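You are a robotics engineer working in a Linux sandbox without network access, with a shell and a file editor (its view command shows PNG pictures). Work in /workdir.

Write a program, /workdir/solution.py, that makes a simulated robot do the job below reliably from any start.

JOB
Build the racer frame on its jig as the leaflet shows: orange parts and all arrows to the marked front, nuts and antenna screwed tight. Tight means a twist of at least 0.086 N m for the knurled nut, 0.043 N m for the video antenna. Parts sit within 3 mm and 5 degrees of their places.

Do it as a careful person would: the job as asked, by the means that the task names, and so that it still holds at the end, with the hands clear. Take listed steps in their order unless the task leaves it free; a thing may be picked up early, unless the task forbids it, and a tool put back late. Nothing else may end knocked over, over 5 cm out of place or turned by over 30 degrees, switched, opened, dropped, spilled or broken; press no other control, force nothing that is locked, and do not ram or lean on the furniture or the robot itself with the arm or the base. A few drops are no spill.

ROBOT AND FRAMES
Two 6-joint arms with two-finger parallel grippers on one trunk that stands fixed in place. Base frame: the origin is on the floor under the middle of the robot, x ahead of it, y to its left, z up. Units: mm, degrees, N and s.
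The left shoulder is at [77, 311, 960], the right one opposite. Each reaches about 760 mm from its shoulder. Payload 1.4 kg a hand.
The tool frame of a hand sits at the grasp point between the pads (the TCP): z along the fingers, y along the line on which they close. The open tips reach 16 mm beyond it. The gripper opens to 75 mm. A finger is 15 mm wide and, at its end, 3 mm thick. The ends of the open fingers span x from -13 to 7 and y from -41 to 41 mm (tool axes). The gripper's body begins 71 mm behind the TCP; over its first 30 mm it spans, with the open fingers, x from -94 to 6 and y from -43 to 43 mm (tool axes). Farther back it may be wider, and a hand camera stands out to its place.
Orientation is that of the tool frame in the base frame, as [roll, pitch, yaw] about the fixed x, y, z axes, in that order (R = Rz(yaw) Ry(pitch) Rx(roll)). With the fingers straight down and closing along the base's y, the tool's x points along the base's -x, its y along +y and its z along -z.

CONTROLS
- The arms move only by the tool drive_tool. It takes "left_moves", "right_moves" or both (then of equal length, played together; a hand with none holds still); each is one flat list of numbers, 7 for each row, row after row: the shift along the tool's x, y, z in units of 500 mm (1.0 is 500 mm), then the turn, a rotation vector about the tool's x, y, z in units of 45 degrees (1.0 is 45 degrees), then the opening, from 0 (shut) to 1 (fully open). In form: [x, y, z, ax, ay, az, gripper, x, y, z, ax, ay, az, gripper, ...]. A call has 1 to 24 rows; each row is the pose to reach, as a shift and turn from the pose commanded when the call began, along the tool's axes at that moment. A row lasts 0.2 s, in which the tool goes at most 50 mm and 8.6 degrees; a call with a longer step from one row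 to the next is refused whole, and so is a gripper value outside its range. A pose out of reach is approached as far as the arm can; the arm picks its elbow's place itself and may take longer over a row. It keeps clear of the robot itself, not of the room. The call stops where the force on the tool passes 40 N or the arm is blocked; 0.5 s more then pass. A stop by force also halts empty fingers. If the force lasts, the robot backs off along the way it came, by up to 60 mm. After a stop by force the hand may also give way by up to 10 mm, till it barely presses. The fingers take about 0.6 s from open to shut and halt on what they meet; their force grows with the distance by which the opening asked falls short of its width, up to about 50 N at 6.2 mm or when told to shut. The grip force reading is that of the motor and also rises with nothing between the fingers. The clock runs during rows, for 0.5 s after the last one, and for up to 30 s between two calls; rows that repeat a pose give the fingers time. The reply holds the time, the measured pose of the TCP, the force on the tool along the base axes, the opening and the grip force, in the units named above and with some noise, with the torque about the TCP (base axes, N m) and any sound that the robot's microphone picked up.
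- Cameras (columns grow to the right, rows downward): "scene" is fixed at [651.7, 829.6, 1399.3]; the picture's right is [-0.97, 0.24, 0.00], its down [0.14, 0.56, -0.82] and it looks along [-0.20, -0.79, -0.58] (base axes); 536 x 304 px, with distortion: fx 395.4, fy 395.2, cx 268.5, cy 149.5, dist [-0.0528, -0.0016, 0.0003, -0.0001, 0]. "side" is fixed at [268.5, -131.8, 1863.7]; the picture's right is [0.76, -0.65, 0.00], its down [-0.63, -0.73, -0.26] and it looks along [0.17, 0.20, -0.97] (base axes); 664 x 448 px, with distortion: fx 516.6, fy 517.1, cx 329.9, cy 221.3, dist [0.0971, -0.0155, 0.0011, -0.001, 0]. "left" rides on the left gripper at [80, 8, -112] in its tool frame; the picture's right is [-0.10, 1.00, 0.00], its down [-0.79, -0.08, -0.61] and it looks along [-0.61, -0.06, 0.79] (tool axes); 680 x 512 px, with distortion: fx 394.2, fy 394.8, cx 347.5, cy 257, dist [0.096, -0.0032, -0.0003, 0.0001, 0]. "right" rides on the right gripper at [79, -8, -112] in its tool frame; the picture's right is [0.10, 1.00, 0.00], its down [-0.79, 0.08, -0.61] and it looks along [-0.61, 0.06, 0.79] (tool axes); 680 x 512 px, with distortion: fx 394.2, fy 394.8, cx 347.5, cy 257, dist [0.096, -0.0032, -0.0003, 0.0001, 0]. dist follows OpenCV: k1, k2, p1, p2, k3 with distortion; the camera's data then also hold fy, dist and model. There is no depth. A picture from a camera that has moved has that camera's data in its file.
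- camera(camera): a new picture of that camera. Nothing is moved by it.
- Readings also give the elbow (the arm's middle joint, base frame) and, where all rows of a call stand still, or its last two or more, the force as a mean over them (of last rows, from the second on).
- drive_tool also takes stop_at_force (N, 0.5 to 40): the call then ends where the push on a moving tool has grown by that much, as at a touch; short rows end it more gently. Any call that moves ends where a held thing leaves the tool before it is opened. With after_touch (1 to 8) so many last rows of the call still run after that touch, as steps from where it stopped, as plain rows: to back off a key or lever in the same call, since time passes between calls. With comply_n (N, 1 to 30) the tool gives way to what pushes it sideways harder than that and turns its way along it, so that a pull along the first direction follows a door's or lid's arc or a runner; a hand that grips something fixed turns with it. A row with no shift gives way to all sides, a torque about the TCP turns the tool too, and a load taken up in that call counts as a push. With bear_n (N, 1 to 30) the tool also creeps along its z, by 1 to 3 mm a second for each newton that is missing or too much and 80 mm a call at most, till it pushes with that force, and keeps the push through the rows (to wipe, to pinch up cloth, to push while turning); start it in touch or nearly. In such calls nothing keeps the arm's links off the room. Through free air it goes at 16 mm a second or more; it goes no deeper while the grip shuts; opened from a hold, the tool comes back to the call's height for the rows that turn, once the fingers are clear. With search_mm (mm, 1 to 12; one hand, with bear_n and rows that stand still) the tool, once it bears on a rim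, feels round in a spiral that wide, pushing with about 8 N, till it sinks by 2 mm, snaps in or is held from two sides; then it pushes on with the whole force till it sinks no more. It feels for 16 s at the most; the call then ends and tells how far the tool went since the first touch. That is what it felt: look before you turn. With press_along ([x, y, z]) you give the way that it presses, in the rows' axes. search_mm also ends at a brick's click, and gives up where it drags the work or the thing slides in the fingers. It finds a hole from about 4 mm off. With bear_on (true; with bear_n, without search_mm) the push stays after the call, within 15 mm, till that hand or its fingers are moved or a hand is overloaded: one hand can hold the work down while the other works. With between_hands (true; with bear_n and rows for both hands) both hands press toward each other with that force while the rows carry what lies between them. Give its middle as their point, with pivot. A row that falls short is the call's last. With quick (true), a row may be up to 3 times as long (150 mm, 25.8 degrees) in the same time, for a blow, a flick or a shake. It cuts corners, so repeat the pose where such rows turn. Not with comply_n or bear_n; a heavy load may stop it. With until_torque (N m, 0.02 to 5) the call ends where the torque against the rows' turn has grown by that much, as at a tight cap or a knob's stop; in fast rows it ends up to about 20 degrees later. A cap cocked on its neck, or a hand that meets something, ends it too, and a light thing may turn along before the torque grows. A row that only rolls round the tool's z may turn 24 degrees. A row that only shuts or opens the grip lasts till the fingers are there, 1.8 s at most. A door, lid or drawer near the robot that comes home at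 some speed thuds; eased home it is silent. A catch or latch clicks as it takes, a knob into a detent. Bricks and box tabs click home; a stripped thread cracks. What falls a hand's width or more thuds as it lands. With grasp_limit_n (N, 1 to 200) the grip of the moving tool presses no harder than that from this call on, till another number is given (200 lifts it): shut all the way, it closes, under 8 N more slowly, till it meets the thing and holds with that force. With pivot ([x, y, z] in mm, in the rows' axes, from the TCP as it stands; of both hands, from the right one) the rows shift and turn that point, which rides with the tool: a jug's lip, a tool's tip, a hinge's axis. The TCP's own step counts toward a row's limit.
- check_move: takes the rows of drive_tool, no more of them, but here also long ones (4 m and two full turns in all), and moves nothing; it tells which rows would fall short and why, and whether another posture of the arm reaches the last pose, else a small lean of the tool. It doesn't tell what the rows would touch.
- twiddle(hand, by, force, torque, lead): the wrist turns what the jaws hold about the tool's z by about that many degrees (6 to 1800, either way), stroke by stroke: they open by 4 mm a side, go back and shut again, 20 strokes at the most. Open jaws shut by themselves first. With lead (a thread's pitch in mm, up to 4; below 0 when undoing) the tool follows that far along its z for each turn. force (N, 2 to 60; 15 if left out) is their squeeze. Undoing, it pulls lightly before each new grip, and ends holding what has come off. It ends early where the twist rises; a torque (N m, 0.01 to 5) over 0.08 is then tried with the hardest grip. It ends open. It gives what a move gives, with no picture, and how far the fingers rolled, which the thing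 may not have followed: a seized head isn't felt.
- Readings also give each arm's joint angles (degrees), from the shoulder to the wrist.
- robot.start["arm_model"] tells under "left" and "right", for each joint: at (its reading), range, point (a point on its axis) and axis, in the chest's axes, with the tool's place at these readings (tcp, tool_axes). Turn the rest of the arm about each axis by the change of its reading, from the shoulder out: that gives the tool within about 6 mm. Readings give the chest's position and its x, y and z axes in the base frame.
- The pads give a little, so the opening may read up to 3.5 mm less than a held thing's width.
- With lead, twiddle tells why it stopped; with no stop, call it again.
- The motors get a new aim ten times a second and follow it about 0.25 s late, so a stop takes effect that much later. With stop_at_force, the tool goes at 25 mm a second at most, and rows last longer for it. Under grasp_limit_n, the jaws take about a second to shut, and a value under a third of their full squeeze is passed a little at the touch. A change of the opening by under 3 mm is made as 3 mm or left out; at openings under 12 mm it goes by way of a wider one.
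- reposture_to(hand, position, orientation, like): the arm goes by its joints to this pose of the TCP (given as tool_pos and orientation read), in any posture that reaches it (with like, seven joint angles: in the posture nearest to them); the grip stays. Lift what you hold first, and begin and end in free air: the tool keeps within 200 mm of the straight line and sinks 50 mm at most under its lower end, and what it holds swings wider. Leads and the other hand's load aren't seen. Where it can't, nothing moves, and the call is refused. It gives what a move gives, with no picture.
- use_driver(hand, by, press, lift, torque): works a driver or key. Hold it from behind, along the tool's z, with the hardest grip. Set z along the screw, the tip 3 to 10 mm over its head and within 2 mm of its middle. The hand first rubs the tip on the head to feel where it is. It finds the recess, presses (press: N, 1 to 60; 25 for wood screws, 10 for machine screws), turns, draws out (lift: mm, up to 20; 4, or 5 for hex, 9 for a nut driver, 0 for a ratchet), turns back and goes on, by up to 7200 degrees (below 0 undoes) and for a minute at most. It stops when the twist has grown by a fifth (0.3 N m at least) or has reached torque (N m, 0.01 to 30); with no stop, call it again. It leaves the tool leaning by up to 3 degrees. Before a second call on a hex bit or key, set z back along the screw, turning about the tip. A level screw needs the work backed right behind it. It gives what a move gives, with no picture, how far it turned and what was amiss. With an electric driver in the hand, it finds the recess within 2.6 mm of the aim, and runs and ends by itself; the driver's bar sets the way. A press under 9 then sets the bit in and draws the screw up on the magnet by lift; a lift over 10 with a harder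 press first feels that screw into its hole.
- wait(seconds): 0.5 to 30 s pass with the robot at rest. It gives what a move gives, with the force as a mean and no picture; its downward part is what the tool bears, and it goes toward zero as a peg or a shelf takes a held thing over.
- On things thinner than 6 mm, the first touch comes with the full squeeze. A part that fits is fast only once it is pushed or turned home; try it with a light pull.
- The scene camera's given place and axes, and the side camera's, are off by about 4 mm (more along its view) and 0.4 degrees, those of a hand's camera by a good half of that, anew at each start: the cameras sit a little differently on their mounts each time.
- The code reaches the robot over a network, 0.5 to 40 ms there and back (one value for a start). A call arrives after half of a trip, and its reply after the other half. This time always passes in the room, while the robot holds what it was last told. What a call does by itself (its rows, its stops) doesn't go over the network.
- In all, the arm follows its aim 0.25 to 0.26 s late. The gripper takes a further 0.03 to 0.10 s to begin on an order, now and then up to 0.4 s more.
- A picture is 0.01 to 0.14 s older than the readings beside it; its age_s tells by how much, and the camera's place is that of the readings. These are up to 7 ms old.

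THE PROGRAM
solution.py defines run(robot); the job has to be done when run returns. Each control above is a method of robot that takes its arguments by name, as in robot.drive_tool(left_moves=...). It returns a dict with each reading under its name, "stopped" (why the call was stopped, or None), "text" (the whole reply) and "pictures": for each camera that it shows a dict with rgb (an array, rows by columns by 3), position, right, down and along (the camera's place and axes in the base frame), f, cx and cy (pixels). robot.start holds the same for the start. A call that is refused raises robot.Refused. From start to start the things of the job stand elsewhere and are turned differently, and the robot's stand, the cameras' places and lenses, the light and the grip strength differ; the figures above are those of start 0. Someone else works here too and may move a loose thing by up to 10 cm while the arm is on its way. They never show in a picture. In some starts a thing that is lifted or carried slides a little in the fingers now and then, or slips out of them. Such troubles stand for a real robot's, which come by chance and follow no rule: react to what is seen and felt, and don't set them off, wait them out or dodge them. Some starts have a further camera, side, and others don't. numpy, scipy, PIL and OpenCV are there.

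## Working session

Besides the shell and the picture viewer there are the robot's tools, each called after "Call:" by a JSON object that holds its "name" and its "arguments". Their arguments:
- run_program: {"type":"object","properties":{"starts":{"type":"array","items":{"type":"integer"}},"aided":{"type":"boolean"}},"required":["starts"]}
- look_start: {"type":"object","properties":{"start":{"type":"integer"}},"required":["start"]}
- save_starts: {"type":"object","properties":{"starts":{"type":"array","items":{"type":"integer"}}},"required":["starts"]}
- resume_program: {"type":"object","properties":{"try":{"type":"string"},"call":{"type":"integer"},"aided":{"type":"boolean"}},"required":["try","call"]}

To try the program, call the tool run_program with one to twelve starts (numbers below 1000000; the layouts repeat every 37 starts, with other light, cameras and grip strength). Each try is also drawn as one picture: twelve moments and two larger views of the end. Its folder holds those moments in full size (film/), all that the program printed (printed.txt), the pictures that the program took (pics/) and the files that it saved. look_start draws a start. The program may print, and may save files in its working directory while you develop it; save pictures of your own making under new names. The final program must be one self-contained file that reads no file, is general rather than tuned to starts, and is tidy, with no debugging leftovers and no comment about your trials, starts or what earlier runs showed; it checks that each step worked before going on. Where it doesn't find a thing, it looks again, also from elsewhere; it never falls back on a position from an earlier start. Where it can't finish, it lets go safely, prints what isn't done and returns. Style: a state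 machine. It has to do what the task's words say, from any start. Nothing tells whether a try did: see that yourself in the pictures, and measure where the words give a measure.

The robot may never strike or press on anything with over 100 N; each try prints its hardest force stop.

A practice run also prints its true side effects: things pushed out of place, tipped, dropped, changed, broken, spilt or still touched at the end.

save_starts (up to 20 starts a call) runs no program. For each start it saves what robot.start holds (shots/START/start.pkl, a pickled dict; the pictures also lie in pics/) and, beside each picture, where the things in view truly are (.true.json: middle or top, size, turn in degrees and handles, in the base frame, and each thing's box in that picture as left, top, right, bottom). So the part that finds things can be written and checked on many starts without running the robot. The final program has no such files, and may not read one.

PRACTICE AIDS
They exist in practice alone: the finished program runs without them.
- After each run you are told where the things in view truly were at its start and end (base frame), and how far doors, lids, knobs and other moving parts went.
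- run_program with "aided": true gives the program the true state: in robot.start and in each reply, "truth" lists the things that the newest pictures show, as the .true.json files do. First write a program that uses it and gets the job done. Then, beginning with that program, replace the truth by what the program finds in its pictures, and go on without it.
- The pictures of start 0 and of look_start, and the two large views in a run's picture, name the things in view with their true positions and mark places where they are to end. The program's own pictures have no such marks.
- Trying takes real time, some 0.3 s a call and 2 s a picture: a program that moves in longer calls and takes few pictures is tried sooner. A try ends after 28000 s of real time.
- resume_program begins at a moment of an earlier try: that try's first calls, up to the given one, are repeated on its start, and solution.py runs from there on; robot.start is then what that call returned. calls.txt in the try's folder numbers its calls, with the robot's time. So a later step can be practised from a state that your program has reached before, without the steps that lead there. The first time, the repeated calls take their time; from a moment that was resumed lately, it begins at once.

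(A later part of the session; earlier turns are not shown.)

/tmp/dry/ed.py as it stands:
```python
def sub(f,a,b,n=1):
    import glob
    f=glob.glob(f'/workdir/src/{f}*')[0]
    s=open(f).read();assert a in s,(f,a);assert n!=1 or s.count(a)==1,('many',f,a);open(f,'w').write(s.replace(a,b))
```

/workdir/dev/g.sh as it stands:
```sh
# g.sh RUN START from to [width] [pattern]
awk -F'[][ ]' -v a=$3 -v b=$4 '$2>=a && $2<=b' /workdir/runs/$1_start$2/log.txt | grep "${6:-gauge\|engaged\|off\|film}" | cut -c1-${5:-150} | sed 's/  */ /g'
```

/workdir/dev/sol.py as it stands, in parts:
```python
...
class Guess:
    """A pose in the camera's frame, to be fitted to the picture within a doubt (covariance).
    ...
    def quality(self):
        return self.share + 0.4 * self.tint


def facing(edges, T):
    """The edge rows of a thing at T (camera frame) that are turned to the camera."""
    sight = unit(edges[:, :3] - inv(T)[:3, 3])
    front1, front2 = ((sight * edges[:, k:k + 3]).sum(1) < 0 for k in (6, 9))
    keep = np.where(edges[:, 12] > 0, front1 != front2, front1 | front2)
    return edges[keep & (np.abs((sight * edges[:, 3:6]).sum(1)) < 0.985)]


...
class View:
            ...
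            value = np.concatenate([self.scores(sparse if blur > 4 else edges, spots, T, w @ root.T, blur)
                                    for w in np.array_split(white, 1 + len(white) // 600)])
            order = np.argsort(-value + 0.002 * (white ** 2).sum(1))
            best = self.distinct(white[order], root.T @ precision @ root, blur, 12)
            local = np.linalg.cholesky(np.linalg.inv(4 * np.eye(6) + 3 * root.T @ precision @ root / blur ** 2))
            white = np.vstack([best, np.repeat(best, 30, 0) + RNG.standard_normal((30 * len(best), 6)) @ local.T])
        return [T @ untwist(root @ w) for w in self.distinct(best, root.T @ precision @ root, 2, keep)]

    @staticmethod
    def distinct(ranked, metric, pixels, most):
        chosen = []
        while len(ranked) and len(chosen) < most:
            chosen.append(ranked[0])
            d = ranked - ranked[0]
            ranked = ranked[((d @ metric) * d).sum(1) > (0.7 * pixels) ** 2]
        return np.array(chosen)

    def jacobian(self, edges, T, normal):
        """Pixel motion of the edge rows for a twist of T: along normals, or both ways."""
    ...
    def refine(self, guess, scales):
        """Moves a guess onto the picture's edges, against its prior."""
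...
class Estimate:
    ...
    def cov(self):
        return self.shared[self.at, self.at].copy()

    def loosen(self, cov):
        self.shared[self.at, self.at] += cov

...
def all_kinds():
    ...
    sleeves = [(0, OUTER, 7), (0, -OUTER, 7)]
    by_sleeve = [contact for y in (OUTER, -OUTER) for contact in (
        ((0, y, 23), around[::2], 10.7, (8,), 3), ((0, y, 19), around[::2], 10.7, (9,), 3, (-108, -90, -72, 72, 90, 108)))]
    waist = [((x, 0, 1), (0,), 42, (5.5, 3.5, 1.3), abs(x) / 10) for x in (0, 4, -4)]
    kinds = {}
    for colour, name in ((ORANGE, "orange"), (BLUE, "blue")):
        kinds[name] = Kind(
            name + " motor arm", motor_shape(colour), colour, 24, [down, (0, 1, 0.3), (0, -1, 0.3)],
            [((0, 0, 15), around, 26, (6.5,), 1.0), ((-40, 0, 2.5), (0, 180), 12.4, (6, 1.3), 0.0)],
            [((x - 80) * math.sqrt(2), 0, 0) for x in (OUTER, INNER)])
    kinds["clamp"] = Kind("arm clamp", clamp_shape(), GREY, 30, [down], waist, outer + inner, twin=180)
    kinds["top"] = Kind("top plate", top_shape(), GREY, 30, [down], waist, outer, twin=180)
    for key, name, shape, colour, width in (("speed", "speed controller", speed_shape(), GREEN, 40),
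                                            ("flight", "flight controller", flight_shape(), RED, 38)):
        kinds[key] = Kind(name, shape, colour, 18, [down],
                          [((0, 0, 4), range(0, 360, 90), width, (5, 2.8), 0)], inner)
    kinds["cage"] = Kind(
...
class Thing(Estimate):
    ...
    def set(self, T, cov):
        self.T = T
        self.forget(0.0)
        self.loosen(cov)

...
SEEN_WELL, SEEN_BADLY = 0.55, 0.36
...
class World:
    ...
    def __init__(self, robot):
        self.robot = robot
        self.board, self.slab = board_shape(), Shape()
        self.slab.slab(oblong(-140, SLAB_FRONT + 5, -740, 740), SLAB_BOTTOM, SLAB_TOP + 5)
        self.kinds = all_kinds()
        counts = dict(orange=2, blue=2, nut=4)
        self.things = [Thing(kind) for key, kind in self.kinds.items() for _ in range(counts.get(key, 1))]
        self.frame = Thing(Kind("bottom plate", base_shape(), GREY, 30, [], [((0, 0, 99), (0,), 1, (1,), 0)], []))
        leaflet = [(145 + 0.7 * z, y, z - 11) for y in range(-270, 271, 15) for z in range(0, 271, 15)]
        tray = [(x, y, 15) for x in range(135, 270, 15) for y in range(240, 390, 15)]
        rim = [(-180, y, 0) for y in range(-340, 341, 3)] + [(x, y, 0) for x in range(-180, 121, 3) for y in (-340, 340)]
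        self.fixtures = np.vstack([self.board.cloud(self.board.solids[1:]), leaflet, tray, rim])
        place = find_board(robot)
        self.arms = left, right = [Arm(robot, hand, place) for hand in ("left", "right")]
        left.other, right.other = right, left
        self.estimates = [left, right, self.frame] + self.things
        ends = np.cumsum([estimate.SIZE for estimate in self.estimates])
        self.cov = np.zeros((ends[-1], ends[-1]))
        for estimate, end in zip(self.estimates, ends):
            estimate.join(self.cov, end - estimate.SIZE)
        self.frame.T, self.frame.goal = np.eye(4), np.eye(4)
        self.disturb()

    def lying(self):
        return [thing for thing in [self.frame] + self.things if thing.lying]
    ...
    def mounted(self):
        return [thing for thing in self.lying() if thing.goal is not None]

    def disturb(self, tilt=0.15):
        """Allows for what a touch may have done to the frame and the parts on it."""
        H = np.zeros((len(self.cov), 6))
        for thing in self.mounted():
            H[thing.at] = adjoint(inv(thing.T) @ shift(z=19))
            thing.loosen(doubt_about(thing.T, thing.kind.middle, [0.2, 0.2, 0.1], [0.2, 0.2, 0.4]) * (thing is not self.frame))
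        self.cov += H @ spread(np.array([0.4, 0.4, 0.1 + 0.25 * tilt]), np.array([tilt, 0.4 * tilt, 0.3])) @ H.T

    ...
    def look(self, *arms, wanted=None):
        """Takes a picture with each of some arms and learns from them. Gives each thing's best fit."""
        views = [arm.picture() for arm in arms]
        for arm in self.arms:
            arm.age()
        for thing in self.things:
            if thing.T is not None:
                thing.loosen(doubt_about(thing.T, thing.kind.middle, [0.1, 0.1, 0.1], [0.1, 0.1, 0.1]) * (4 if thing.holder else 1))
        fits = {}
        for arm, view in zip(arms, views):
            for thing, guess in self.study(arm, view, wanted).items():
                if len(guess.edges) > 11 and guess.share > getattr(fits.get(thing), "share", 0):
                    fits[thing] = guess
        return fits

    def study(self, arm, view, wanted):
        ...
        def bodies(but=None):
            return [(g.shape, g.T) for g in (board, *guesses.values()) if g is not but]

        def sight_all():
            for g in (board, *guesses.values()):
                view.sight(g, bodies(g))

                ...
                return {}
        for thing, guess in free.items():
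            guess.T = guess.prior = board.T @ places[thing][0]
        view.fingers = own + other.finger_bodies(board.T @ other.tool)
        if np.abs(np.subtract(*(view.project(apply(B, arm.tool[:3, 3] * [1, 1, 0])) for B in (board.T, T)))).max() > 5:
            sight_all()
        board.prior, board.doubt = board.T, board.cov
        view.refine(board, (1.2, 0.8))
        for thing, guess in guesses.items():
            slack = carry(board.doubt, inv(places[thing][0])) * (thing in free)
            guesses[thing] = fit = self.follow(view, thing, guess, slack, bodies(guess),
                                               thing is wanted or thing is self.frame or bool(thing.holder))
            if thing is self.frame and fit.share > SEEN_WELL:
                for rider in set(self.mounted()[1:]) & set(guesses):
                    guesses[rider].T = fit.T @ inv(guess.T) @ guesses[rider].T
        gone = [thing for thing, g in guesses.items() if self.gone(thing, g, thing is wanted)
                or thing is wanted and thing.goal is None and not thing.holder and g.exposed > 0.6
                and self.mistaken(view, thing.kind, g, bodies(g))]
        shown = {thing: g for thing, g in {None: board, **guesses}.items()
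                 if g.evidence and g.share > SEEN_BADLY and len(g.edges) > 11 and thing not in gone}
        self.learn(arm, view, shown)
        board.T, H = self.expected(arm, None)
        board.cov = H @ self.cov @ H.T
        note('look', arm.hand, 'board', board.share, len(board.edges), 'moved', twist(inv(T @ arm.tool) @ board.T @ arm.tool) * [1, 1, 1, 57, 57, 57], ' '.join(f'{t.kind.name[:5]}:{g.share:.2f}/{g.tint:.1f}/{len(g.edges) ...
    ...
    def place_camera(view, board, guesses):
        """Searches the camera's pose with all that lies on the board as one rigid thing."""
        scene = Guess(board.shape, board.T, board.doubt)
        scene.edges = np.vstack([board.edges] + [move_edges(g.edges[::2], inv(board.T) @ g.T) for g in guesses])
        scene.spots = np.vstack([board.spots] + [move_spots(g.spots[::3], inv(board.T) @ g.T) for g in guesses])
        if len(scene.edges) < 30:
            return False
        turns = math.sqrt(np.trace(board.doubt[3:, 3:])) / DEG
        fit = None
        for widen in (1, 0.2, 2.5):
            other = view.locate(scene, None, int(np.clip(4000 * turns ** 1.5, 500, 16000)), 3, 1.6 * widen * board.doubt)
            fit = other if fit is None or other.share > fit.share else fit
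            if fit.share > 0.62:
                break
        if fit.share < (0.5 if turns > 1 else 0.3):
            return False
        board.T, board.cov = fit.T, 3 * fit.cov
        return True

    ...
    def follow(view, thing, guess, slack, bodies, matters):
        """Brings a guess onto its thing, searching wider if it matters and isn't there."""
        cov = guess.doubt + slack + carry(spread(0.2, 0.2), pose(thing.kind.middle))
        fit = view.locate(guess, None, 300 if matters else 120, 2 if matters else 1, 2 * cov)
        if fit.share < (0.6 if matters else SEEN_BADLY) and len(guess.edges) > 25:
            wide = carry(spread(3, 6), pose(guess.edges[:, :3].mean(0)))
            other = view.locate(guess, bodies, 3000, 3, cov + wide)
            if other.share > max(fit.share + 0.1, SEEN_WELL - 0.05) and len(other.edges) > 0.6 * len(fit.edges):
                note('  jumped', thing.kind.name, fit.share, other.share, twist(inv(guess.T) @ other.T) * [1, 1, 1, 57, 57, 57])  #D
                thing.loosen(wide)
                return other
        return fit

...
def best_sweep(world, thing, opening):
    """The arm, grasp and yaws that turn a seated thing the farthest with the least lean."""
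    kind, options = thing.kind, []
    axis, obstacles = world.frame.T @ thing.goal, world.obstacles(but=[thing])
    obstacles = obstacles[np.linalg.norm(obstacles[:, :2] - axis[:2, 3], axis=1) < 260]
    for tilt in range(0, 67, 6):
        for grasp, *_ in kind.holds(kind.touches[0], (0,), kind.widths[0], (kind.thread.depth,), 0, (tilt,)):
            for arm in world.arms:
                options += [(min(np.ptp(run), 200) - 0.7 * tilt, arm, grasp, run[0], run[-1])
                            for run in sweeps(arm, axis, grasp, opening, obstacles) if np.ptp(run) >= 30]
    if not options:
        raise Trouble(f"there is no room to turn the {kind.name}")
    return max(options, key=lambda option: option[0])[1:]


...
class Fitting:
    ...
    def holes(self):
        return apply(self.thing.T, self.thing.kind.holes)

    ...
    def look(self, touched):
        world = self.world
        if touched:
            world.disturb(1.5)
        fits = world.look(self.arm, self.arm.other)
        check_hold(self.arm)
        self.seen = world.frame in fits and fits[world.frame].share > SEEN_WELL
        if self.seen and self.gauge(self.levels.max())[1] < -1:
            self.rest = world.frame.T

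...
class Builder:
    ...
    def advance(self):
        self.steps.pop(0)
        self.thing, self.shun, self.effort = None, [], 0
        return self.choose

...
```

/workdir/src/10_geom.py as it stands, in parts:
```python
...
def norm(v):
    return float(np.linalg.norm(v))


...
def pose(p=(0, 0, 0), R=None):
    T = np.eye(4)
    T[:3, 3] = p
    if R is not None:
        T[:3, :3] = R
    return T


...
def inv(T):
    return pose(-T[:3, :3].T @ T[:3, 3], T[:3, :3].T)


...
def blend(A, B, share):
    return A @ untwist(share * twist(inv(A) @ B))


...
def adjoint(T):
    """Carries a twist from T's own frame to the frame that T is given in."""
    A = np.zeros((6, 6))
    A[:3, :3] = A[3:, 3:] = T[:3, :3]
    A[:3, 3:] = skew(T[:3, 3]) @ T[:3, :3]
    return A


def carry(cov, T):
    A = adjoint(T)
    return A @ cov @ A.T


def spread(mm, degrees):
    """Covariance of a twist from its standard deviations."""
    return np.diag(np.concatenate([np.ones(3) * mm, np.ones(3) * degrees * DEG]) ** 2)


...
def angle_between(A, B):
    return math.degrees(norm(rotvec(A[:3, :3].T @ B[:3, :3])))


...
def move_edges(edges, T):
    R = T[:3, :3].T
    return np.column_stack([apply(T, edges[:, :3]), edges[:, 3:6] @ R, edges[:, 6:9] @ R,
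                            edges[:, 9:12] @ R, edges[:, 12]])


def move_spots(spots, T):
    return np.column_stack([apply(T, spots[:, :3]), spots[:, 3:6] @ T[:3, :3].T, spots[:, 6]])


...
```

```bash
cd /workdir && for a in "0 95 125" "3 262 310" "11 255 282"; do set -- $a; echo "=== $1"; sh dev/g.sh 024 $1 $2 $3 210 'PLAN\|gripped\|REPLY\|route\|TROUB\|found'; done; for s in 0 2 3 10 11 16 31 34; do echo "== $s"; grep -E 'PLAN (blue|orange).*held' runs/024_start$s/log.txt | cut -c1-130 | uniq -f3 | head -7; done
```

```text
=== 0
[97 136] PLAN blue motor arm cost 3.5 left G[-4.7 4.7 24.4] y-16t40 open 39.0 > y-0t42 seat rel 0.0
[97 136] route left to [-88.47 163.32 64.25] spare 0.00 height 79.25 rows 16
[106 152] gripped blue motor arm 26.90 for 26.00
[108 153] PLAN blue motor arm cost 1.7 left G[-4.3 3.6 24.8] held > y-1t40 seat rel 0.0
[108 153] route left to [74.18 79.77 98.76] spare 0.00 height 113.76 rows 21
[109 157] REPLY drive_tool stopped in row 6 (left hand): the held thing left the tool; the commanded pose is now the measured one
[109 157] TROUBLE the hand was stopped on its way
[113 160] route left to [-148.66 141.72 123.94] spare 0.00 height None rows 9
[115 165] found blue motor arm [-112.41 172.9 0.05] yaw 60.05 lean 0.12 share 0.71 0.64 1.00 dist 232.57
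[115 165] PLAN blue motor arm cost 9.9 left G[-36.8 0. 17.7] y60t6 open 25.4 > y30t6 @-82,162
[115 165] route left to [-130.8 141.05 57.75] spare 0.00 height None rows 12
=== 3
[265 245] TROUBLE the blue motor arm does not go onto its pins
[268 247] PLAN blue motor arm cost 9.1 left G[-7. 1.6 23.1] held > y-12t39 @-66,130
[268 247] route left to [-72.96 131.6 43.07] spare 0.00 height None rows 15
[277 262] PLAN blue motor arm cost 2.9 left G[-3.9 3.9 25. ] y-45t37 open 39.0 > y-0t36 seat rel 0.0
[277 262] route left to [-69.92 134.6 64.19] spare 0.00 height None rows 7
[291 281] gripped blue motor arm 27.20 for 26.00
[293 282] PLAN blue motor arm cost 1.3 left G[-3.3 2.8 25.6] held > y-2t35 seat rel 0.0
[293 282] route left to [76.15 79.35 99.99] spare 0.00 height 114.99 rows 18
[294 286] REPLY drive_tool stopped in row 12 (left hand): the held thing left the tool; the commanded pose is now the measured one
[294 286] TROUBLE the hand was stopped on its way
[298 289] route left to [-43.37 84.49 125.44] spare 0.00 height None rows 6
[300 292] route left to [-42.05 80.46 132.07] spare 0.00 height None rows 1
[302 293] route left to [ 0.54 204.7 108.87] spare 0.00 height None rows 6
[304 296] route left to [-186.07 76.2 144.28] spare 0.00 height None rows 9
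[306 298] found blue motor arm [-113.89 136.57 16.04] yaw 137.64 lean 87.82 share 0.79 0.68 0.92 dist 294.49
[306 298] PLAN blue motor arm cost 15.4 left G[-0. -8.4 22.8] y-132t-34 open 33.0 > y30t54 @-118,102
[306 298] route left to [-128.36 119.43 65.25] spare 0.00 height None rows 27
=== 11
[258 322] PLAN orange motor arm cost 2.1 left G[ 2.5 -2.5 25.6] y45t23 open 39.0 > y-90t24 seat rel 0.0
[258 322] route left to [ -0.1 192.93 73.53] spare 0.00 height 103.76 rows 17
[271 337] gripped orange motor arm 26.90 for 26.00
[273 338] PLAN orange motor arm cost 0.4 left G[ 1.8 -2.6 24.7] held > y-90t23 seat rel 0.0
[273 338] route left to [-79.41 83.4 99.25] spare 0.00 height 114.25 rows 34
[274 342] REPLY drive_tool stopped in row 7 (left hand): the held thing left the tool; the commanded pose is now the measured one
[274 342] TROUBLE the hand was stopped on its way
[278 344] found orange motor arm [ 53.73 237.56 14.31] yaw -22.05 lean 103.31 share 0.56 0.80 1.00 dist 282.00
[278 344] TROUBLE there is no way to bring the orange motor arm to its place
[281 350] TROUBLE there is no way to bring the orange motor arm to its place
== 0
[28 54] PLAN blue motor arm cost 10.0 left G[-8.5 -4.6 20.7] held > y-15t54 seat rel 4.0
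[86 114] PLAN blue motor arm cost 10.2 left G[-37.3   0.1  17.3] held > y29t7 @-82,162
[108 153] PLAN blue motor arm cost 1.7 left G[-4.3  3.6 24.8] held > y-1t40 seat rel 0.0
[129 185] PLAN blue motor arm cost 9.8 left G[-36.3   0.1  17.6] held > y31t9 @-82,162
[153 220] PLAN blue motor arm cost 1.5 left G[-5.8  6.  24.2] held > y0t41 seat rel 0.0
[248 300] PLAN orange motor arm cost 0.6 left G[ 1.7 -3.7 27.4] held > y-15t30 seat rel 0.0
[317 382] PLAN orange motor arm cost 0.2 left G[-38.5   0.2  12.8] held > y-44t25 seat rel 0.0
== 2
[25 40] PLAN blue motor arm cost 8.9 left G[-4.8 -4.3 25.7] held > y29t36 @-67,129
[47 80] PLAN blue motor arm cost 1.4 right G[-5.  -4.9 22.1] held > y1t43 seat rel 0.0
== 3
[25 47] PLAN blue motor arm cost 4.9 left G[-7.4 -4.  23. ] held > y-15t48 seat rel 0.0
[67 93] PLAN blue motor arm cost 2.6 left G[-7.2  1.9 22.6] held > y31t43 seat rel 0.0
[268 247] PLAN blue motor arm cost 9.1 left G[-7.   1.6 23.1] held > y-12t39 @-66,130
[293 282] PLAN blue motor arm cost 1.3 left G[-3.3  2.8 25.6] held > y-2t35 seat rel 0.0
[321 326] PLAN blue motor arm cost 11.4 left G[-0.  -8.7 22.9] held > y31t56 @-118,102
[342 368] PLAN blue motor arm cost 1.1 left G[-4.4  4.4 23.8] held > y0t36 seat rel 0.0
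[383 411] PLAN orange motor arm cost 0.6 left G[ 2.8 -3.5 24.5] held > y1t30 seat rel 0.0
== 10
[31 48] PLAN blue motor arm cost 10.1 left G[-6.4 -5.7 23.1] held > y30t48 @-67,129
[62 103] PLAN blue motor arm cost 1.3 right G[-5.4 -4.7 23.4] held > y1t42 seat rel 0.0
== 11
[24 50] PLAN blue motor arm cost 11.2 left G[-5.7 -5.7 23. ] held > y-46t37 @-120,-184
[47 98] PLAN blue motor arm cost 2.6 right G[-3.  -4.8 23.5] held > y16t41 seat rel 0.0
[102 159] PLAN blue motor arm cost 9.3 left G[-45.7  -0.2  17.6] held > y-105t1 @-99,153
[134 205] PLAN blue motor arm cost 1.2 left G[-4.   6.  24.4] held > y-15t42 seat rel 0.0
[204 271] PLAN orange motor arm cost 0.8 left G[ 1.7 -3.9 24.3] held > y-15t29 seat rel 0.0
[273 338] PLAN orange motor arm cost 0.4 left G[ 1.8 -2.6 24.7] held > y-90t23 seat rel 0.0
== 16
[25 49] PLAN blue motor arm cost 0.7 left G[-44.5   0.1  13.5] held > y-44t30 seat rel 0.0
[68 98] PLAN blue motor arm cost 0.8 left G[-41.6  -0.3  11.6] held > y45t19 seat rel 0.0
[132 167] PLAN orange motor arm cost 0.5 left G[-42.6  -0.2  11.2] held > y-135t20 seat rel 0.0
[198 247] PLAN orange motor arm cost 0.2 left G[-40.1   0.2  10.5] held > y-45t14 seat rel 0.0
== 31
[26 48] PLAN blue motor arm cost 2.2 left G[-6.5 -3.6 22.5] held > y-15t42 seat rel 0.0
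[116 125] PLAN blue motor arm cost 2.6 left G[-46.6   0.1  12.6] held > y45t42 seat rel 0.0
[225 229] PLAN orange motor arm cost 0.4 left G[ 1.8 -2.5 24.5] held > y0t24 seat rel 0.0
[321 318] PLAN orange motor arm cost 0.2 left G[-39.7   0.1   9.5] held > y-45t19 seat rel 0.0
== 34
[26 54] PLAN blue motor arm cost 1.3 left G[-45.2  -0.4   9.1] held > y-45t35 seat rel 0.0
[74 102] PLAN blue motor arm cost 0.9 left G[-3.7  2.5 25.1] held > y15t31 seat rel 0.0
[120 155] PLAN orange motor arm cost 0.2 right G[-37.   -0.3  10.2] held > y45t24 seat rel 0.0
[171 212] PLAN orange motor arm cost 0.2 left G[ 0.4 -1.1 24. ] held > y-90t12 seat rel 0.0
```

```bash
cd /workdir && grep -h SEATED runs/024_start*/log.txt | sed 's/^\[[0-9 ]*\] SEATED //; s/  */ /g; s/frame.*\] //' | sort | awk '{printf "%s | ", $0; if (NR%2==0) print ""}' | cut -c1-200; grep -h gripped runs/024_start*/log.txt | sed 's/^\[[0-9 ]*\] gripped //' | sort | awk '{k=$1" "$NF; a[k]=a[k]" "$(NF-2)} END{for(k in a) print k":"a[k]}' | sort
```

```text
arm clamp [-0.06 -0.22 0.02 -0.02 0.06 0.14] 0.81 | arm clamp [-0.13 -0.29 0.05 0.09 0.05 0.1 ] 0.84 | 
arm clamp [-0.21 0.3 0.02 -0.02 0.07 0.13] 0.77 | arm clamp [-0.23 -0.33 -0.02 0.05 0.13 -0.06] 0.82 | 
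arm clamp [-0.31 -0.25 -0.07 0.07 -0.02 -0.19] 0.84 | blue motor arm [ 0. -0.16 -1.08 0.78 0.99 -0.4 ] 0.67 | 
blue motor arm [ 0.08 0.56 -0. -0.19 -0.09 -0.29] 0.74 | blue motor arm [ 0.15 -0.72 -0.24 0.13 0.23 -0.17] 0.77 | 
blue motor arm [ 0.16 1.04 0.65 0.04 -0.61 1.31] 0.79 | blue motor arm [ 0.17 -0.97 -0.29 -0.57 -0.25 -0.67] 0.67 | 
blue motor arm [ 0.27 0.89 0.24 -0.37 -0.32 0.88] 0.67 | blue motor arm [ 0.4 0.08 -0.26 -0.77 0.13 0.62] 0.75 | 
blue motor arm [ 0.48 1.1 0.05 -0.38 0.16 0.74] 0.75 | blue motor arm [ 0.85 -0.22 0.89 0.99 -0.61 -0.56] 0.71 | 
blue motor arm [-0.02 0.57 -0.74 0.46 0.54 0.54] 0.69 | blue motor arm [-0.06 -3.65 0.16 -0.88 0.34 -2.26] 0.75 | 
blue motor arm [-0.08 -1.19 0.67 -0.33 -0.17 -0.42] 0.76 | blue motor arm [-0.11 0.78 -0.41 -1.26 0.82 1.03] 0.73 | 
blue motor arm [-0.31 -1.12 0.37 0.14 -0.06 -0.63] 0.73 | camera cage [ 1.81 0.64 -2.11 -1.44 -3.53 -1.5 ] 0.78 | 
camera cage [-0.08 -0.28 0.6 -0.02 0.11 -0.5 ] 0.73 | camera cage [-0.18 -0.22 0.88 -0.03 -0.25 0.13] 0.72 | 
camera cage [-0.39 0.27 0.41 0.25 0.94 0. ] 0.79 | camera cage [-0.47 0.26 0.48 -0.18 0.82 -0.44] 0.82 | 
camera cage [0.18 0.52 0.05 0.22 0.29 0. ] 0.76 | flight controller [ 0.32 0.1 0.31 -0.11 0.17 -0.4 ] 0.78 | 
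flight controller [-0.16 0.29 0.27 -0.2 0.16 0.15] 0.77 | flight controller [-0.2 -0.24 -0.25 -0.06 0.13 -0.06] 0.78 | 
flight controller [-0.21 -0.22 -0.14 0. 0.11 0.11] 0.70 | flight controller [-0.25 0.02 -0.28 0.02 0.02 0.05] 0.70 | 
knurled nut [ 0.04 -0.41 4.11 0.12 0.05 0. ] 1.00 | knurled nut [ 0.08 -0.15 3.55 -0.05 0.2 -1.6 ] 0.91 | 
knurled nut [ 0.13 -0.07 3.56 0.03 0.2 -1.65] 0.81 | knurled nut [ 0.14 0.25 3.8 -0.14 0.1 -0.18] 0.87 | 
knurled nut [ 0.22 -0.21 3.76 -0.25 0.03 0.04] 0.92 | knurled nut [ 0.33 -0.15 3.68 0.03 0.23 -1.72] 0.92 | 
knurled nut [ 0.35 0.17 3.68 -0.05 0.12 -1.62] 0.89 | knurled nut [ 0.39 -0.26 4.14 -0.14 0.01 0.2 ] 0.93 | 
knurled nut [ 0.52 -0.08 3.66 -0.09 0.18 -1.76] 0.94 | knurled nut [ 1.12 0.87 2.85 -1.06 0.67 0.19] 0.92 | 
knurled nut [ 5.98 -1.83 12.38 -1.74 -0.55 1.45] 0.86 | knurled nut [-0.01 0.33 3.52 -0.23 0.28 1.28] 0.92 | 
knurled nut [-0.02 -0.01 3.51 -0.01 0.13 -1.05] 0.93 | knurled nut [-0.02 0.32 3.49 0.02 0.3 0.47] 0.89 | 
knurled nut [-0.02 0.34 3.49 -0.11 0.29 0.83] 0.91 | knurled nut [-0.02 0.36 3.48 -0.03 0.3 0.63] 0.81 | 
knurled nut [-0.03 -0.01 3.22 0.12 -0.13 -1.26] 0.88 | knurled nut [-0.03 0.29 3.5 0.04 0.3 0.33] 0.86 | 
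knurled nut [-0.03 0.35 3.5 -0.21 0.3 1.13] 0.83 | knurled nut [-0.03 0.46 3.68 0.18 -0.26 0.01] 0.94 | 
knurled nut [-0.05 0.2 3.27 0.35 -0.16 -1.12] 0.96 | knurled nut [-0.05 0.36 3.49 -0.17 0.3 0.99] 0.89 | 
knurled nut [-0.06 0. 3.46 0.13 -0.17 -0.88] 0.92 | knurled nut [-0.07 0.03 3.57 0.15 -0.15 -1.63] 0.89 | 
knurled nut [-0.08 0.08 3.33 0.12 -0.31 -0.96] 0.92 | knurled nut [-0.09 0.22 3.53 0.1 0.26 0.15] 0.84 | 
knurled nut [-0.11 -0. 3.21 0.11 -0.11 -1.03] 0.92 | knurled nut [-0.16 0.08 3.28 0.24 -0.15 -0.99] 0.95 | 
knurled nut [-0.18 0.12 3.36 0.23 -0.26 -0.91] 0.95 | knurled nut [-0.2 -0. 3.67 0.17 0.21 -0. ] 1.00 | 
knurled nut [-0.22 -0.04 3.55 -0.11 0.13 -0.81] 0.94 | knurled nut [-0.23 -0.38 3.78 -0.33 0.05 0.04] 0.92 | 
knurled nut [-0.32 0.55 3.37 0.13 0.11 -0.21] 0.97 | knurled nut [-0.33 0.12 4.15 0.04 -0. -0.12] 0.95 | 
knurled nut [-0.35 0.04 3.51 -0.07 0.1 -0.15] 0.91 | knurled nut [-0.43 -0.02 3.57 -0.03 0.09 -0.4 ] 0.94 | 
knurled nut [-0.47 -0.4 3.91 -0.67 0.05 -0.14] 0.93 | knurled nut [-0.47 -0.44 3.94 -0.59 0.05 -0.09] 0.91 | 
knurled nut [-0.55 -0.37 3.86 -0.56 0.05 -0.02] 0.93 | knurled nut [-0.58 -0.36 3.86 -0.43 0.02 0.06] 0.87 | 
knurled nut [-0.75 0.36 3.7 -0.96 0.1 -0.13] 0.93 | knurled nut [-0.76 0.31 3.76 -1.07 0.13 -0.05] 0.86 | 
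knurled nut [-0.79 0.37 3.68 -0.9 0.02 -0.09] 0.92 | knurled nut [0.17 0.07 3.53 0.04 0.19 0.08] 0.86 | 
orange motor arm [ 0.17 -0.61 -0.01 0.13 0.01 -0.3 ] 0.75 | orange motor arm [ 0.2 -0.2 -0.28 0.19 -0.3 0.27] 0.72 | 
orange motor arm [ 0.25 -0.13 0.72 0.84 -0.88 -0.24] 0.72 | orange motor arm [ 0.42 -2.59 -0.11 -0.16 0.02 -1.52] 0.74 | 
orange motor arm [ 0.47 -0.61 0.04 -0.24 -0.12 -0.18] 0.75 | orange motor arm [ 0.49 -0.03 0.3 0.05 -0.37 0.17] 0.78 | 
orange motor arm [ 0.75 0.15 -0.07 -0.43 0.07 0.07] 0.81 | orange motor arm [-0.07 0.54 0.03 0.82 -0.17 0.71] 0.78 | 
orange motor arm [-0.16 -0.27 -0.85 -0.44 0.81 -0.07] 0.66 | orange motor arm [-0.18 0.66 0.51 -0.41 -0.31 -0.14] 0.72 | 
orange motor arm [-0.22 0.04 -0.28 0.24 -0.33 0.4 ] 0.80 | speed controller [ 0.03 0.04 0.15 -0.31 0.33 -0.12] 0.81 | 
speed controller [ 0.05 0.16 0.17 -0.49 0.24 -0.23] 0.78 | speed controller [ 0.16 -0.13 0.03 -0.37 0.8 -0.22] 0.74 | 
speed controller [-0.11 -0.09 0.11 -0.53 0.36 -0.28] 0.70 | speed controller [-0.38 0.02 0.06 0.08 0.61 -0.2 ] 0.76 | 
tail mount [ 0.16 -0.12 0.43 -0. 0.2 -0.61] 0.77 | tail mount [ 0.31 -0.2 0.45 -0.08 0.4 -0.31] 0.78 | 
tail mount [ 0.37 -0.1 0.57 -0.24 0.32 -0.16] 0.67 | tail mount [-0.01 0.11 0.41 0.22 0.4 -0.6 ] 0.79 | 
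tail mount [-0.36 0.25 0.54 -0.31 0.52 -0.42] 0.72 | top plate [ 0.03 -0.38 0.27 0.05 -0.16 -0.09] 0.77 | 
top plate [ 0.04 0.05 -0.17 -0.07 0.2 0.08] 0.79 | top plate [ 0.05 -0.18 -0.1 -0.09 0.18 -0.3 ] 0.86 | 
top plate [-0.06 -0.22 -0.02 0.11 -0.17 0.26] 0.77 | top plate [-0.2 -0.16 -0.21 -0.04 0.11 -0.17] 0.78 | 
arm 42: 40.80 40.90 41.00 41.10 41.20
blue 12.40: 12.10 12.20 12.20 12.20 12.20 12.20 12.20 12.20 12.30
blue 26.00: 26.60 26.70 26.80 26.80 26.80 26.80 26.90 26.90 26.90 26.90 26.90 26.90 27.00 27.00 27.00 27.20 27.20
camera 10.70: 9.30 9.60
camera 28.00: 27.50 27.50 27.60 30.10
flight 38: 36.80 37.00 37.00 37.00 37.40
knurled 15: 13.10 13.60 13.90 14.00 14.10 14.10
orange 12.40: 12.00 12.20 12.20 12.20 12.30 12.40
orange 26.00: 26.60 26.80 26.80 26.90 26.90 27.00
speed 40: 39.00 39.00 39.10 39.10 39.20 39.40
tail 10.70: 9.20 9.60 9.60 9.60 9.70
tail 27.60: 27.30 27.50
top 42: 40.90 40.90 41.00 41.10 41.20
```

```bash
cd /workdir && cat dev/fake.py dev/dry.py dev/ed.py dev/build.py; cat dev/x_nut.py | head -40; ls src dev
```

```text
from ba import *
import sol;sol.NOTE['print']=0
class R: pass
KEY={'orange motor arm':'orange','blue motor arm':'blue','arm clamp':'clamp','top plate':'top','speed controller':'speed','flight controller':'flight','knurled nut':'nut','camera cage':'cage','tail mount':'tail','video antenna':'antenna'}
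_k=all_kinds();sol.all_kinds=lambda:_k
def fake_world(s):
    r=R();r.start=pickle.load(open(f'/workdir/shots/{s}/start.pkl','rb'));o=origin(s)+[0,0,741]
    sol.find_board=lambda r:pose(o);w=World(r)
    for t in truth_things(s):
        if t['name'] not in KEY: continue
        kind=w.kinds[KEY[t['name']]];e,c,yaw=KINDS[t['name']];th=[x for x in w.things if x.kind is kind and x.T is None]
        if not th: continue
        rest=kind.rests[1 if t['tilt']>60 else 0];c=np.array(c,float)
        T=pose(np.array(t['centre'])-o)@turn(z=t['yaw']+yaw)@pose(R=rest[:3,:3])@pose(-c)
        if t['name']=='tail mount' and t['tilt']>60 and s in(3,6,19,31):
            T=pose(R=kind.rests[2+s%2][:3,:3]);T=pose(np.array(t['centre'])-o)@turn(z=t['yaw']+90-np.degrees(np.arctan2(T[1,2],T[0,2])))@T@pose(-c)
        low=apply(T,kind.cloud)[:,2].min();lv=min([0,-11,support(apply(T,kind.cloud))],key=lambda z:abs(z-low))
        th[0].set(raised(T,lv-low),spread(.3,.3))
    return w
def tdesc(T):
    y=T[:3,1];yaw=np.degrees(np.arctan2(-y[0],y[1]));f=np.array([np.cos(yaw*DEG),np.sin(yaw*DEG),0]);return f'y{yaw:.0f}t{np.degrees(np.arctan2(T[:3,2]@f,-T[2,2])):.0f}'
if __name__=='__main__':
  for s in map(int,sys.argv[1:]):
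    w=fake_world(s);print('start',s,origin(s)[:2],[t.kind.name for t in w.missing()]);t0=time.time()
    for key,seat in STEPS:
        c=[t for t in w.things if t.kind is w.kinds[key] and t.goal is None and t.T is not None]
        if not c: continue
        th=c[0];out=''
        for n in range(5):
            m=plan(w,th,seat)
            if m is None: out+=' NONE';break
            G=th.kind.grasps[m.grasp];out+=f" [{m.cost:.1f} {m.arm.hand[0]} w{th.kind.widths[m.grasp]:.0f} {tdesc(m.tool)}>{tdesc(m.place@G)} "+(f"rel{m.detail}]" if m.station.seat else f"@{m.place[0,3]:.0f},{m.place[1,3]:.0f}]")
            th.T=m.place
            if m.station.seat: break
        th.T=seat;th.goal=seat;print(f'  {key:7}',out)
    print('  time',round(time.time()-t0))
"""dry run of the whole state machine on an ideal robot"""
import sys;sys.path.insert(0,'dev')
from fake import *
import traceback
class Dry:
    class Refused(Exception): pass
    def __init__(s,w,start): s.w=w;s.start=start;s.p={h:tool_reading(start,h) for h in('left','right')};s.o={'left':75.,'right':75.};s.t=0;s.n=0
    def check_move(s,**k): return {'text':'every row is in reach'}
    def drive_tool(s,quick=False,until_torque=None,**k):
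        stop=None;s.n+=1
        for h in s.p:
            if h+'_moves' not in k: continue
            r=np.array(k[h+'_moves']).reshape(-1,7);assert 1<=len(r)<=24,len(r);s.t+=.2*len(r)+.5
            Ts=[s.p[h]]+[s.p[h]@untwist(np.r_[x[:3]*500,x[3:6]*45*DEG]) for x in r]
            for A,B in zip(Ts,Ts[1:]): assert norm(A[:3,3]-B[:3,3])<=50*(1+2*quick) and angle_between(A,B)<=8.6*(1+2*quick),('step',norm(A[:3,3]-B[:3,3]),angle_between(A,B))
            s.p[h]=Ts[-1];o=r[-1,6]*75
            if until_torque: s.p[h]=Ts[6];stop='torque'
            b=s.b;arm=[a for a in s.w.arms if a.hand==h][0]
            if o<1: o=(arm.held.width if arm.held else b.thing.kind.widths[0 if b.thing.goal is not None else b.move.grasp])-1
            s.o[h]=o
        out={'stopped':stop,'text':''}
        for h,T in s.p.items():
            from scipy.spatial.transform import Rotation as Ro
            out.update({h+'_tool_pos':T[:3,3],h+'_orientation':Ro.from_matrix(T[:3,:3]).as_euler('xyz',degrees=True),h+'_gripper_width':s.o[h],h+'_force':np.zeros(3),h+'_torque':np.zeros(3),h+'_gripper_force':0})
        return out
class Fit: share=1.0
def look(w,*arms,wanted=None):
    w.robot.t+=.8*len(arms);return {t:Fit for t in [w.frame]+w.things if t.T is not None}
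sol.World.look=look
LOG=[]
def nt(*a):
    s=' '.join(f'{x:.1f}' if isinstance(x,float) else str(x) for x in a)
    if s.startswith(('TROUBLE','NOTE sweep','PLAN')) or 'route' in s and a[5]<-3: LOG.append(s)
sol.note=nt
def dry(s,verbose=False):
    w=fake_world(s);r=Dry(w,w.robot.start);w.robot=r
    for a in w.arms: a.robot=r
    b=Builder.__new__(Builder);_W=sol.World;sol.World=lambda r:w;b.__init__(r);sol.World=_W;r.b=b
    keys={k for k,_ in STEPS};miss=[t.kind for t in w.missing()]
    for k in miss: b.steps.remove([x for x in b.steps if w.kinds[x[0]] is k][-1])
    LOG.clear();t0=time.process_time()
    try: b.run(b.survey)
    except Exception: traceback.print_exc()
    picks=sum('PLAN' in l and 'held' not in l for l in LOG)
    print('start',s,'missing',[k.name for k in miss],'left',len(b.steps),'sim',round(r.t),'cpu',round(time.process_time()-t0),'calls',r.n,'picks',picks,flush=True)
    for l in LOG:
        if verbose or not l.startswith(('PLAN','NOTE')): print('    ',l[:150])
if __name__=='__main__':
    for s in sys.argv[1:]: dry(int(s.rstrip('v')),s.endswith('v'))
def sub(f,a,b,n=1):
    import glob
    f=glob.glob(f'/workdir/src/{f}*')[0]
    s=open(f).read();assert a in s,(f,a);assert n!=1 or s.count(a)==1,('many',f,a);open(f,'w').write(s.replace(a,b))
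import glob,sys
src=''.join(open(f).read() for f in sorted(glob.glob('/workdir/src/*.py')))
hooks=open('/workdir/dev/note.py').read()
open('/workdir/dev/sol.py','w').write(src+hooks)
if sys.argv[1:]==['final']:
    open('/workdir/solution.py','w').write(''.join(l for l in src.splitlines(True) if not l.rstrip().endswith('#D')))
elif len(sys.argv)>1:
    open('/workdir/solution.py','w').write(src+hooks+''.join('\n\n'+open(f'/workdir/dev/{n}.py').read() for n in sys.argv[1:]))
def tr(w,tag,name):
    ts=[t for t in w.robot.truth or [] if t['name'] in(name,'top plate','orange motor arm','blue motor arm') and t['centre'][2]>775]
    note('NOTE',tag,' '.join(f"{t['name'][:3]} {t['centre'] if t['name']==name else ''} y{t['yaw']:.0f} t{t['tilt']}" for t in ts))
def prepare(builder,state):
    w=builder.world
    w.slab=Shape();w.slab.slab(oblong(-140, SLAB_FRONT + 5, -740, 740), SLAB_BOTTOM, SLAB_TOP + 5)
    for a in w.arms: a.take(w.robot.start)
    for key,seat in (('nut',shift(28,-28,53)),STEPS[-1]):
        k=w.kinds[key];thing=min([t for t in w.things if t.kind is k and t.lying and t.goal is None],key=lambda t:t.T[1,3]);builder.thing=thing
        for n in range(12):
            builder.move=m=plan(w,thing,w.frame.T@seat);tell_plan(builder)
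            try:
                if thing.lying:
                    if reach_for(w,thing,m): grip(w,m.arm,thing,k.widths[m.grasp])
                elif m.station.seat: break
                else: set_down(w,thing,m)
            except Trouble as e: note('TROUBLE',e);builder.recover()
            tr(w,'carry',k.name)
        arm=m.arm;seat=inv(w.frame.T)@m.place
        f=Fitting(w,thing,seat);f.run(m.detail);tr(w,'in',k.name)
        start_thread(w,arm,w.frame.T@seat);let_go(w,arm,thing.width+9,w.frame.T@raised(seat,m.detail));thing.goal=pose(seat[:3,3])
        w.look(arm,wanted=thing);tr(w,'let go',k.name);rise(arm,22)
        if key=='nut':
            _h=Kind.holds;Kind.holds=lambda s,*a:_h(s,*a) if a[-1][0]>=48 else []
        s=Screwing(w,thing)
        if key=='nut': Kind.holds=_h
        s.approach();tot=0;at=0
        while at<3 and tot<3200:
            for _ in range(2): s.stroke(6);tot+=s.first-s.last
            s.look();tr(w,tot,k.name);at+=s.height()<.3
        for sq in (4,6,9,12,16,22,30,45):
            s.stroke(sq);s.look();tr(w,f'sq{sq}',k.name)
        rise(s.arm,30)
    raise KeyboardInterrupt
dev:
__pycache__
an_glide.py
an_glide2.py
an_glide3.py
ba.py
base0.py
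build.py
cfg.json
dry.py
ed.py
eng.py
fake.py
fr.py
fr2.py
g.sh
hook.py
hy.py
kin0.py
lib0.py
m.py
mont.py
note.py
origins.json
poses.pkl
poses2.pkl
rect0.py
rp.py
s.sh
sol.py
summ.py
t1.py
t10.py
t11.py
t2.py
t20.py
t21.py
t22.py
t23.py
t24.py
t25.py
t26.py
t27.py
t28.py
t3.py
t30.py
t31.py
t32.py
t33.py
t34.py
t35.py
t4.py
t40.py
t41.py
t42.py
t5.py
t6.py
t7.py
t8.py
t9.py
tools.py
tr.py
watch.sh
x_body.py
x_ctl.py
x_ctl2.py
x_glide.py
x_nut.py
x_nut2.py
x_p.py
x_reach.py
x_why.py

src:
10_geom.py
20_models.py
30_vision.py
40_arm.py
50_kinds.py
60_world.py
70_plan.py
75_skills.py
80_job.py
```

```bash
cd /workdir && cp -r src /tmp/src_024 && cat > /tmp/e1.py <<'E'
import sys;sys.path.insert(0,'/workdir/dev')
from ed import sub
# ---- tie built parts to the frame
sub('60','''        self.frame.T, self.frame.goal = np.eye(4), np.eye(4)
        self.disturb()
''','''        self.frame.T, self.frame.goal = np.eye(4), np.eye(4)
        self.built = [self.frame]
        self.disturb()
''')
sub('60','''    def disturb(self, tilt=0.15):
''','''    def build_in(self, thing):
        """From now on a seated thing goes where the frame goes."""
        thing.goal = blend(thing.goal, inv(self.frame.T) @ thing.T, 0.7)
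        self.built.append(thing)

    def tie(self):
        """Puts the built-in things on their seats, with no more doubt than their play on the pins."""
        for thing in self.built[1:]:
            A = adjoint(inv(thing.goal))
            thing.T = self.frame.T @ thing.goal
            self.cov[thing.at] = A @ self.cov[self.frame.at]
            self.cov[:, thing.at] = self.cov[:, self.frame.at] @ A.T
            thing.loosen(self.play(thing))

    @staticmethod
    def play(thing):
        return carry(spread(0.35, np.array([0.5, 0.5, 1.0])), pose(thing.kind.holes.mean(0)))

    def sees_frame(self, fits):
        """Whether the fits show the frame, with all that is built on it, well."""
        shown = [fits[thing] for thing in self.built if thing in fits]
        return self.frame in fits and np.average([g.share for g in shown], weights=[len(g.edges) for g in shown]) > SEEN_WELL

    def disturb(self, tilt=0.15):
''')
sub('60','''        fits = {}
        for arm, view in zip(arms, views):
''','''        self.tie()
        fits = {}
        for arm, view in zip(arms, views):
''')
sub('60','''        for thing, guess in guesses.items():
            slack = carry(board.doubt, inv(places[thing][0])) * (thing in free)
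            guesses[thing] = fit = self.follow(view, thing, guess, slack, bodies(guess),
                                               thing is wanted or thing is self.frame or bool(thing.holder))
            if thing is self.frame and fit.share > SEEN_WELL:
                for rider in set(self.mounted()[1:]) & set(guesses):
                    guesses[rider].T = fit.T @ inv(guess.T) @ guesses[rider].T
''','''        if self.frame in guesses and self.follow_frame(view, guesses, carry(board.doubt, inv(self.frame.T))) > 1.5:
            sight_all()
        for thing, guess in guesses.items():
            slack = carry(board.doubt, inv(places[thing][0])) * (thing in free)
            if thing not in self.built:
                guesses[thing] = self.follow(view, thing, guess, slack, bodies(guess), thing is wanted or bool(thing.holder))
            elif self.frame in guesses:
                view.refine(guess, (1.5, 1.2, 0.8))
''')
sub('60','''        scene = Guess(board.shape, board.T, board.doubt)
        scene.edges = np.vstack([board.edges] + [move_edges(g.edges[::2], inv(board.T) @ g.T) for g in guesses])
        scene.spots = np.vstack([board.spots] + [move_spots(g.spots[::3], inv(board.T) @ g.T) for g in guesses])
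''','''        scene = board.joined(guesses)
''')
sub('30','''        return self.share + 0.4 * self.tint

''','''        return self.share + 0.4 * self.tint

    def joined(self, others):
        """This guess and some others as one rigid thing."""
        whole = Guess(self.shape, self.T, self.doubt)
        whole.edges = np.vstack([self.edges] + [move_edges(g.edges[::2], inv(self.T) @ g.T) for g in others])
        whole.spots = np.vstack([self.spots] + [move_spots(g.spots[::3], inv(self.T) @ g.T) for g in others])
        return whole

''')
sub('60','''    @staticmethod
    def follow(view, thing, guess, slack, bodies, matters):
''','''    def follow_frame(self, view, guesses, slack):
        """Brings the guesses of the frame and of all on it onto the picture, as one. Tells by how far."""
        frame = guesses[self.frame]
        whole = frame.joined([guesses[thing] for thing in self.built[1:] if thing in guesses])
        fit = self.follow(view, self.frame, whole, slack, None, True)
        step = fit.T @ inv(frame.T)
        for thing in set(self.mounted()) & set(guesses):
            guess = guesses[thing]
            guess.T = guess.prior = step @ guess.T
            if thing in self.built:
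                guess.doubt = 3 * carry(fit.cov, inv(thing.goal)) + self.play(thing)
        return norm(fit.T[:3, 3] - whole.T[:3, 3]) + angle_between(fit.T, whole.T)

    @staticmethod
    def follow(view, thing, guess, slack, bodies, matters):
''')
sub('60','''            if other.share > max(fit.share + 0.1, SEEN_WELL - 0.05) and''','''            if other.share > max(fit.share + 0.1, SEEN_WELL) and''')
sub('60','''(1,), 0)], []))''','''(1,), 0)], [(0, 0, 19)]))''')
sub('75','''        self.seen = world.frame in fits and fits[world.frame].share > SEEN_WELL
''','''        self.seen = world.sees_frame(fits)
''')
sub('80','''        self.steps.pop(0)
''','''        self.world.build_in(self.thing)
        self.steps.pop(0)
''')
sub('50','((0, 0, 15), around, 26, (6.5,), 1.0)','((0, 0, 15), around, 27.6, (6.5,), 1.0)')
sub('70','''axis, obstacles = world.frame.T @ thing.goal, world''','''axis, obstacles = pose((world.frame.T @ thing.goal)[:3, 3]), world''')
E
python3 /tmp/e1.py && python3 dev/build.py && cat dev/rp.py dev/note.py; sed -n '/^def carry/,/^def [a-z]*(.*)/p;/^def spread/,/^$/p;/^def blend/,/^$/p' src/10_geom.py
```

```text
"""replay of saved looks"""
import sys,glob,pickle,io,zlib,types,os,time
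import numpy as np
src=open('/workdir/dev/sol.py').read()+open('/workdir/dev/hook.py').read().replace('World.look=look','').replace('def checkpoint','def _checkpoint')
exec(compile(src,'sol','exec'),globals())
from rect0 import origin
_K=all_kinds()
class NoRobot:
    def camera(s,camera): return {'pictures':{camera:s.pic[camera]}}
def rundir(r): return (glob.glob(f'/workdir/runs/{r}') or glob.glob(f'/workdir/runs/{r}*'))[0]
def load_look(r,n):
    b,pic,truth=pickle.load(open(f'{rundir(r)}/l{n:03d}.pkl','rb'));pic={k:{**p,'rgb':cv2.imdecode(p['rgb'],1)} for k,p in pic.items()}
    u=U(io.BytesIO(zlib.decompress(b)));u.robot=NoRobot();u.robot.pic=pic;u.robot.truth=truth;u.kinds=_K
    w,arm,wanted=u.load();w.board=board_shape();return w,arm,wanted
def load_ck(r,n):
    u=U(open(f'{rundir(r)}/ck{n:04d}.pkl','rb'));u.robot=NoRobot();u.kinds=_K;return u.load()[0]


np.set_printoptions(precision=2,suppress=True,linewidth=200)
NOTE={'file':None,'t':0,'calls':0}
def note(*a):
    s=' '.join(f'{x:.2f}' if isinstance(x,float) else str(x) for x in a)
    if NOTE['file']: NOTE['file'].write(f"[{NOTE['calls']} {NOTE['t']:.0f}] {s}\n");NOTE['file'].flush()
    elif NOTE.get('print',1): print(s)
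FILM={'n':0,'dir':None}
def film(view,guesses,arm,world):
    if not FILM['dir']: return
    im=cv2.resize(view.rgb[...,::-1],None,fx=1.5,fy=1.5,interpolation=cv2.INTER_CUBIC)
    for g in guesses:
        col=(255,255,0) if g.share>.55 else (0,255,255) if g.share>.36 else (255,0,255)
        for u,w in ((view.project(apply(g.T,g.edges[:,:3]))+.5)*1.5).astype(int):
            if 0<=u<im.shape[1] and 0<=w<im.shape[0]: im[w,u]=col
    im=np.ascontiguousarray(im[::-1,::-1]);cv2.putText(im,f"{FILM['n']} call {NOTE['calls']} {arm.hand}",(3,16),0,.55,(0,255,255))
    cv2.imwrite(f"{FILM['dir']}/f{FILM['n']:03d}.jpg",im,[1,92]);note('  film',FILM['n']);FILM['n']+=1
def checkpoint(builder,state): pass
def tdesc(T):
    y=T[:3,1];yaw=np.degrees(np.arctan2(-y[0],y[1]));f=np.array([np.cos(yaw*DEG),np.sin(yaw*DEG),0]);return f'y{yaw:.0f}t{np.degrees(np.arctan2(T[:3,2]@f,-T[2,2])):.0f}'
def tell_plan(b):
    m,th=b.move,b.thing;G=inv(th.T) if th.holder else th.kind.grasps[m.grasp]
    note('PLAN',th.kind.name,f"cost {m.cost:.1f} {m.arm.hand} G{G[:3,3].round(1)} "+(tdesc(m.tool)+f' open {m.opening}' if m.tool is not None else 'held')+f" > {tdesc(m.place@G)} "+(f"seat rel {m.detail}" if m.station.seat else f"@{m.place[0,3]:.0f},{m.place[1,3]:.0f}"))
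def trace(arm,aims): pass
def true_turn(thing,world):
    tr=getattr(world.robot,'truth',None) or [];b=[t for t in tr if t['name']=='top plate']
    if not b: return ''
    ts=[t for t in tr if t['name']==thing.kind.name and norm((np.array(t['centre'])-b[0]['centre']-thing.goal[:3,3])[:2])<12]
    return ' '.join(f"TRUE z{t['centre'][2]:.0f} y{t['yaw']:.0f} t{t['tilt']}" for t in ts)+' arms '+' '.join(f"{wrap(4*t['yaw']-180)/4:.0f}" for t in tr if 'motor' in t['name'])
def blend(A, B, share):
    return A @ untwist(share * twist(inv(A) @ B))

def carry(cov, T):
    A = adjoint(T)
    return A @ cov @ A.T


def spread(mm, degrees):
def spread(mm, degrees):
    """Covariance of a twist from its standard deviations."""
    return np.diag(np.concatenate([np.ones(3) * mm, np.ones(3) * degrees * DEG]) ** 2)
```

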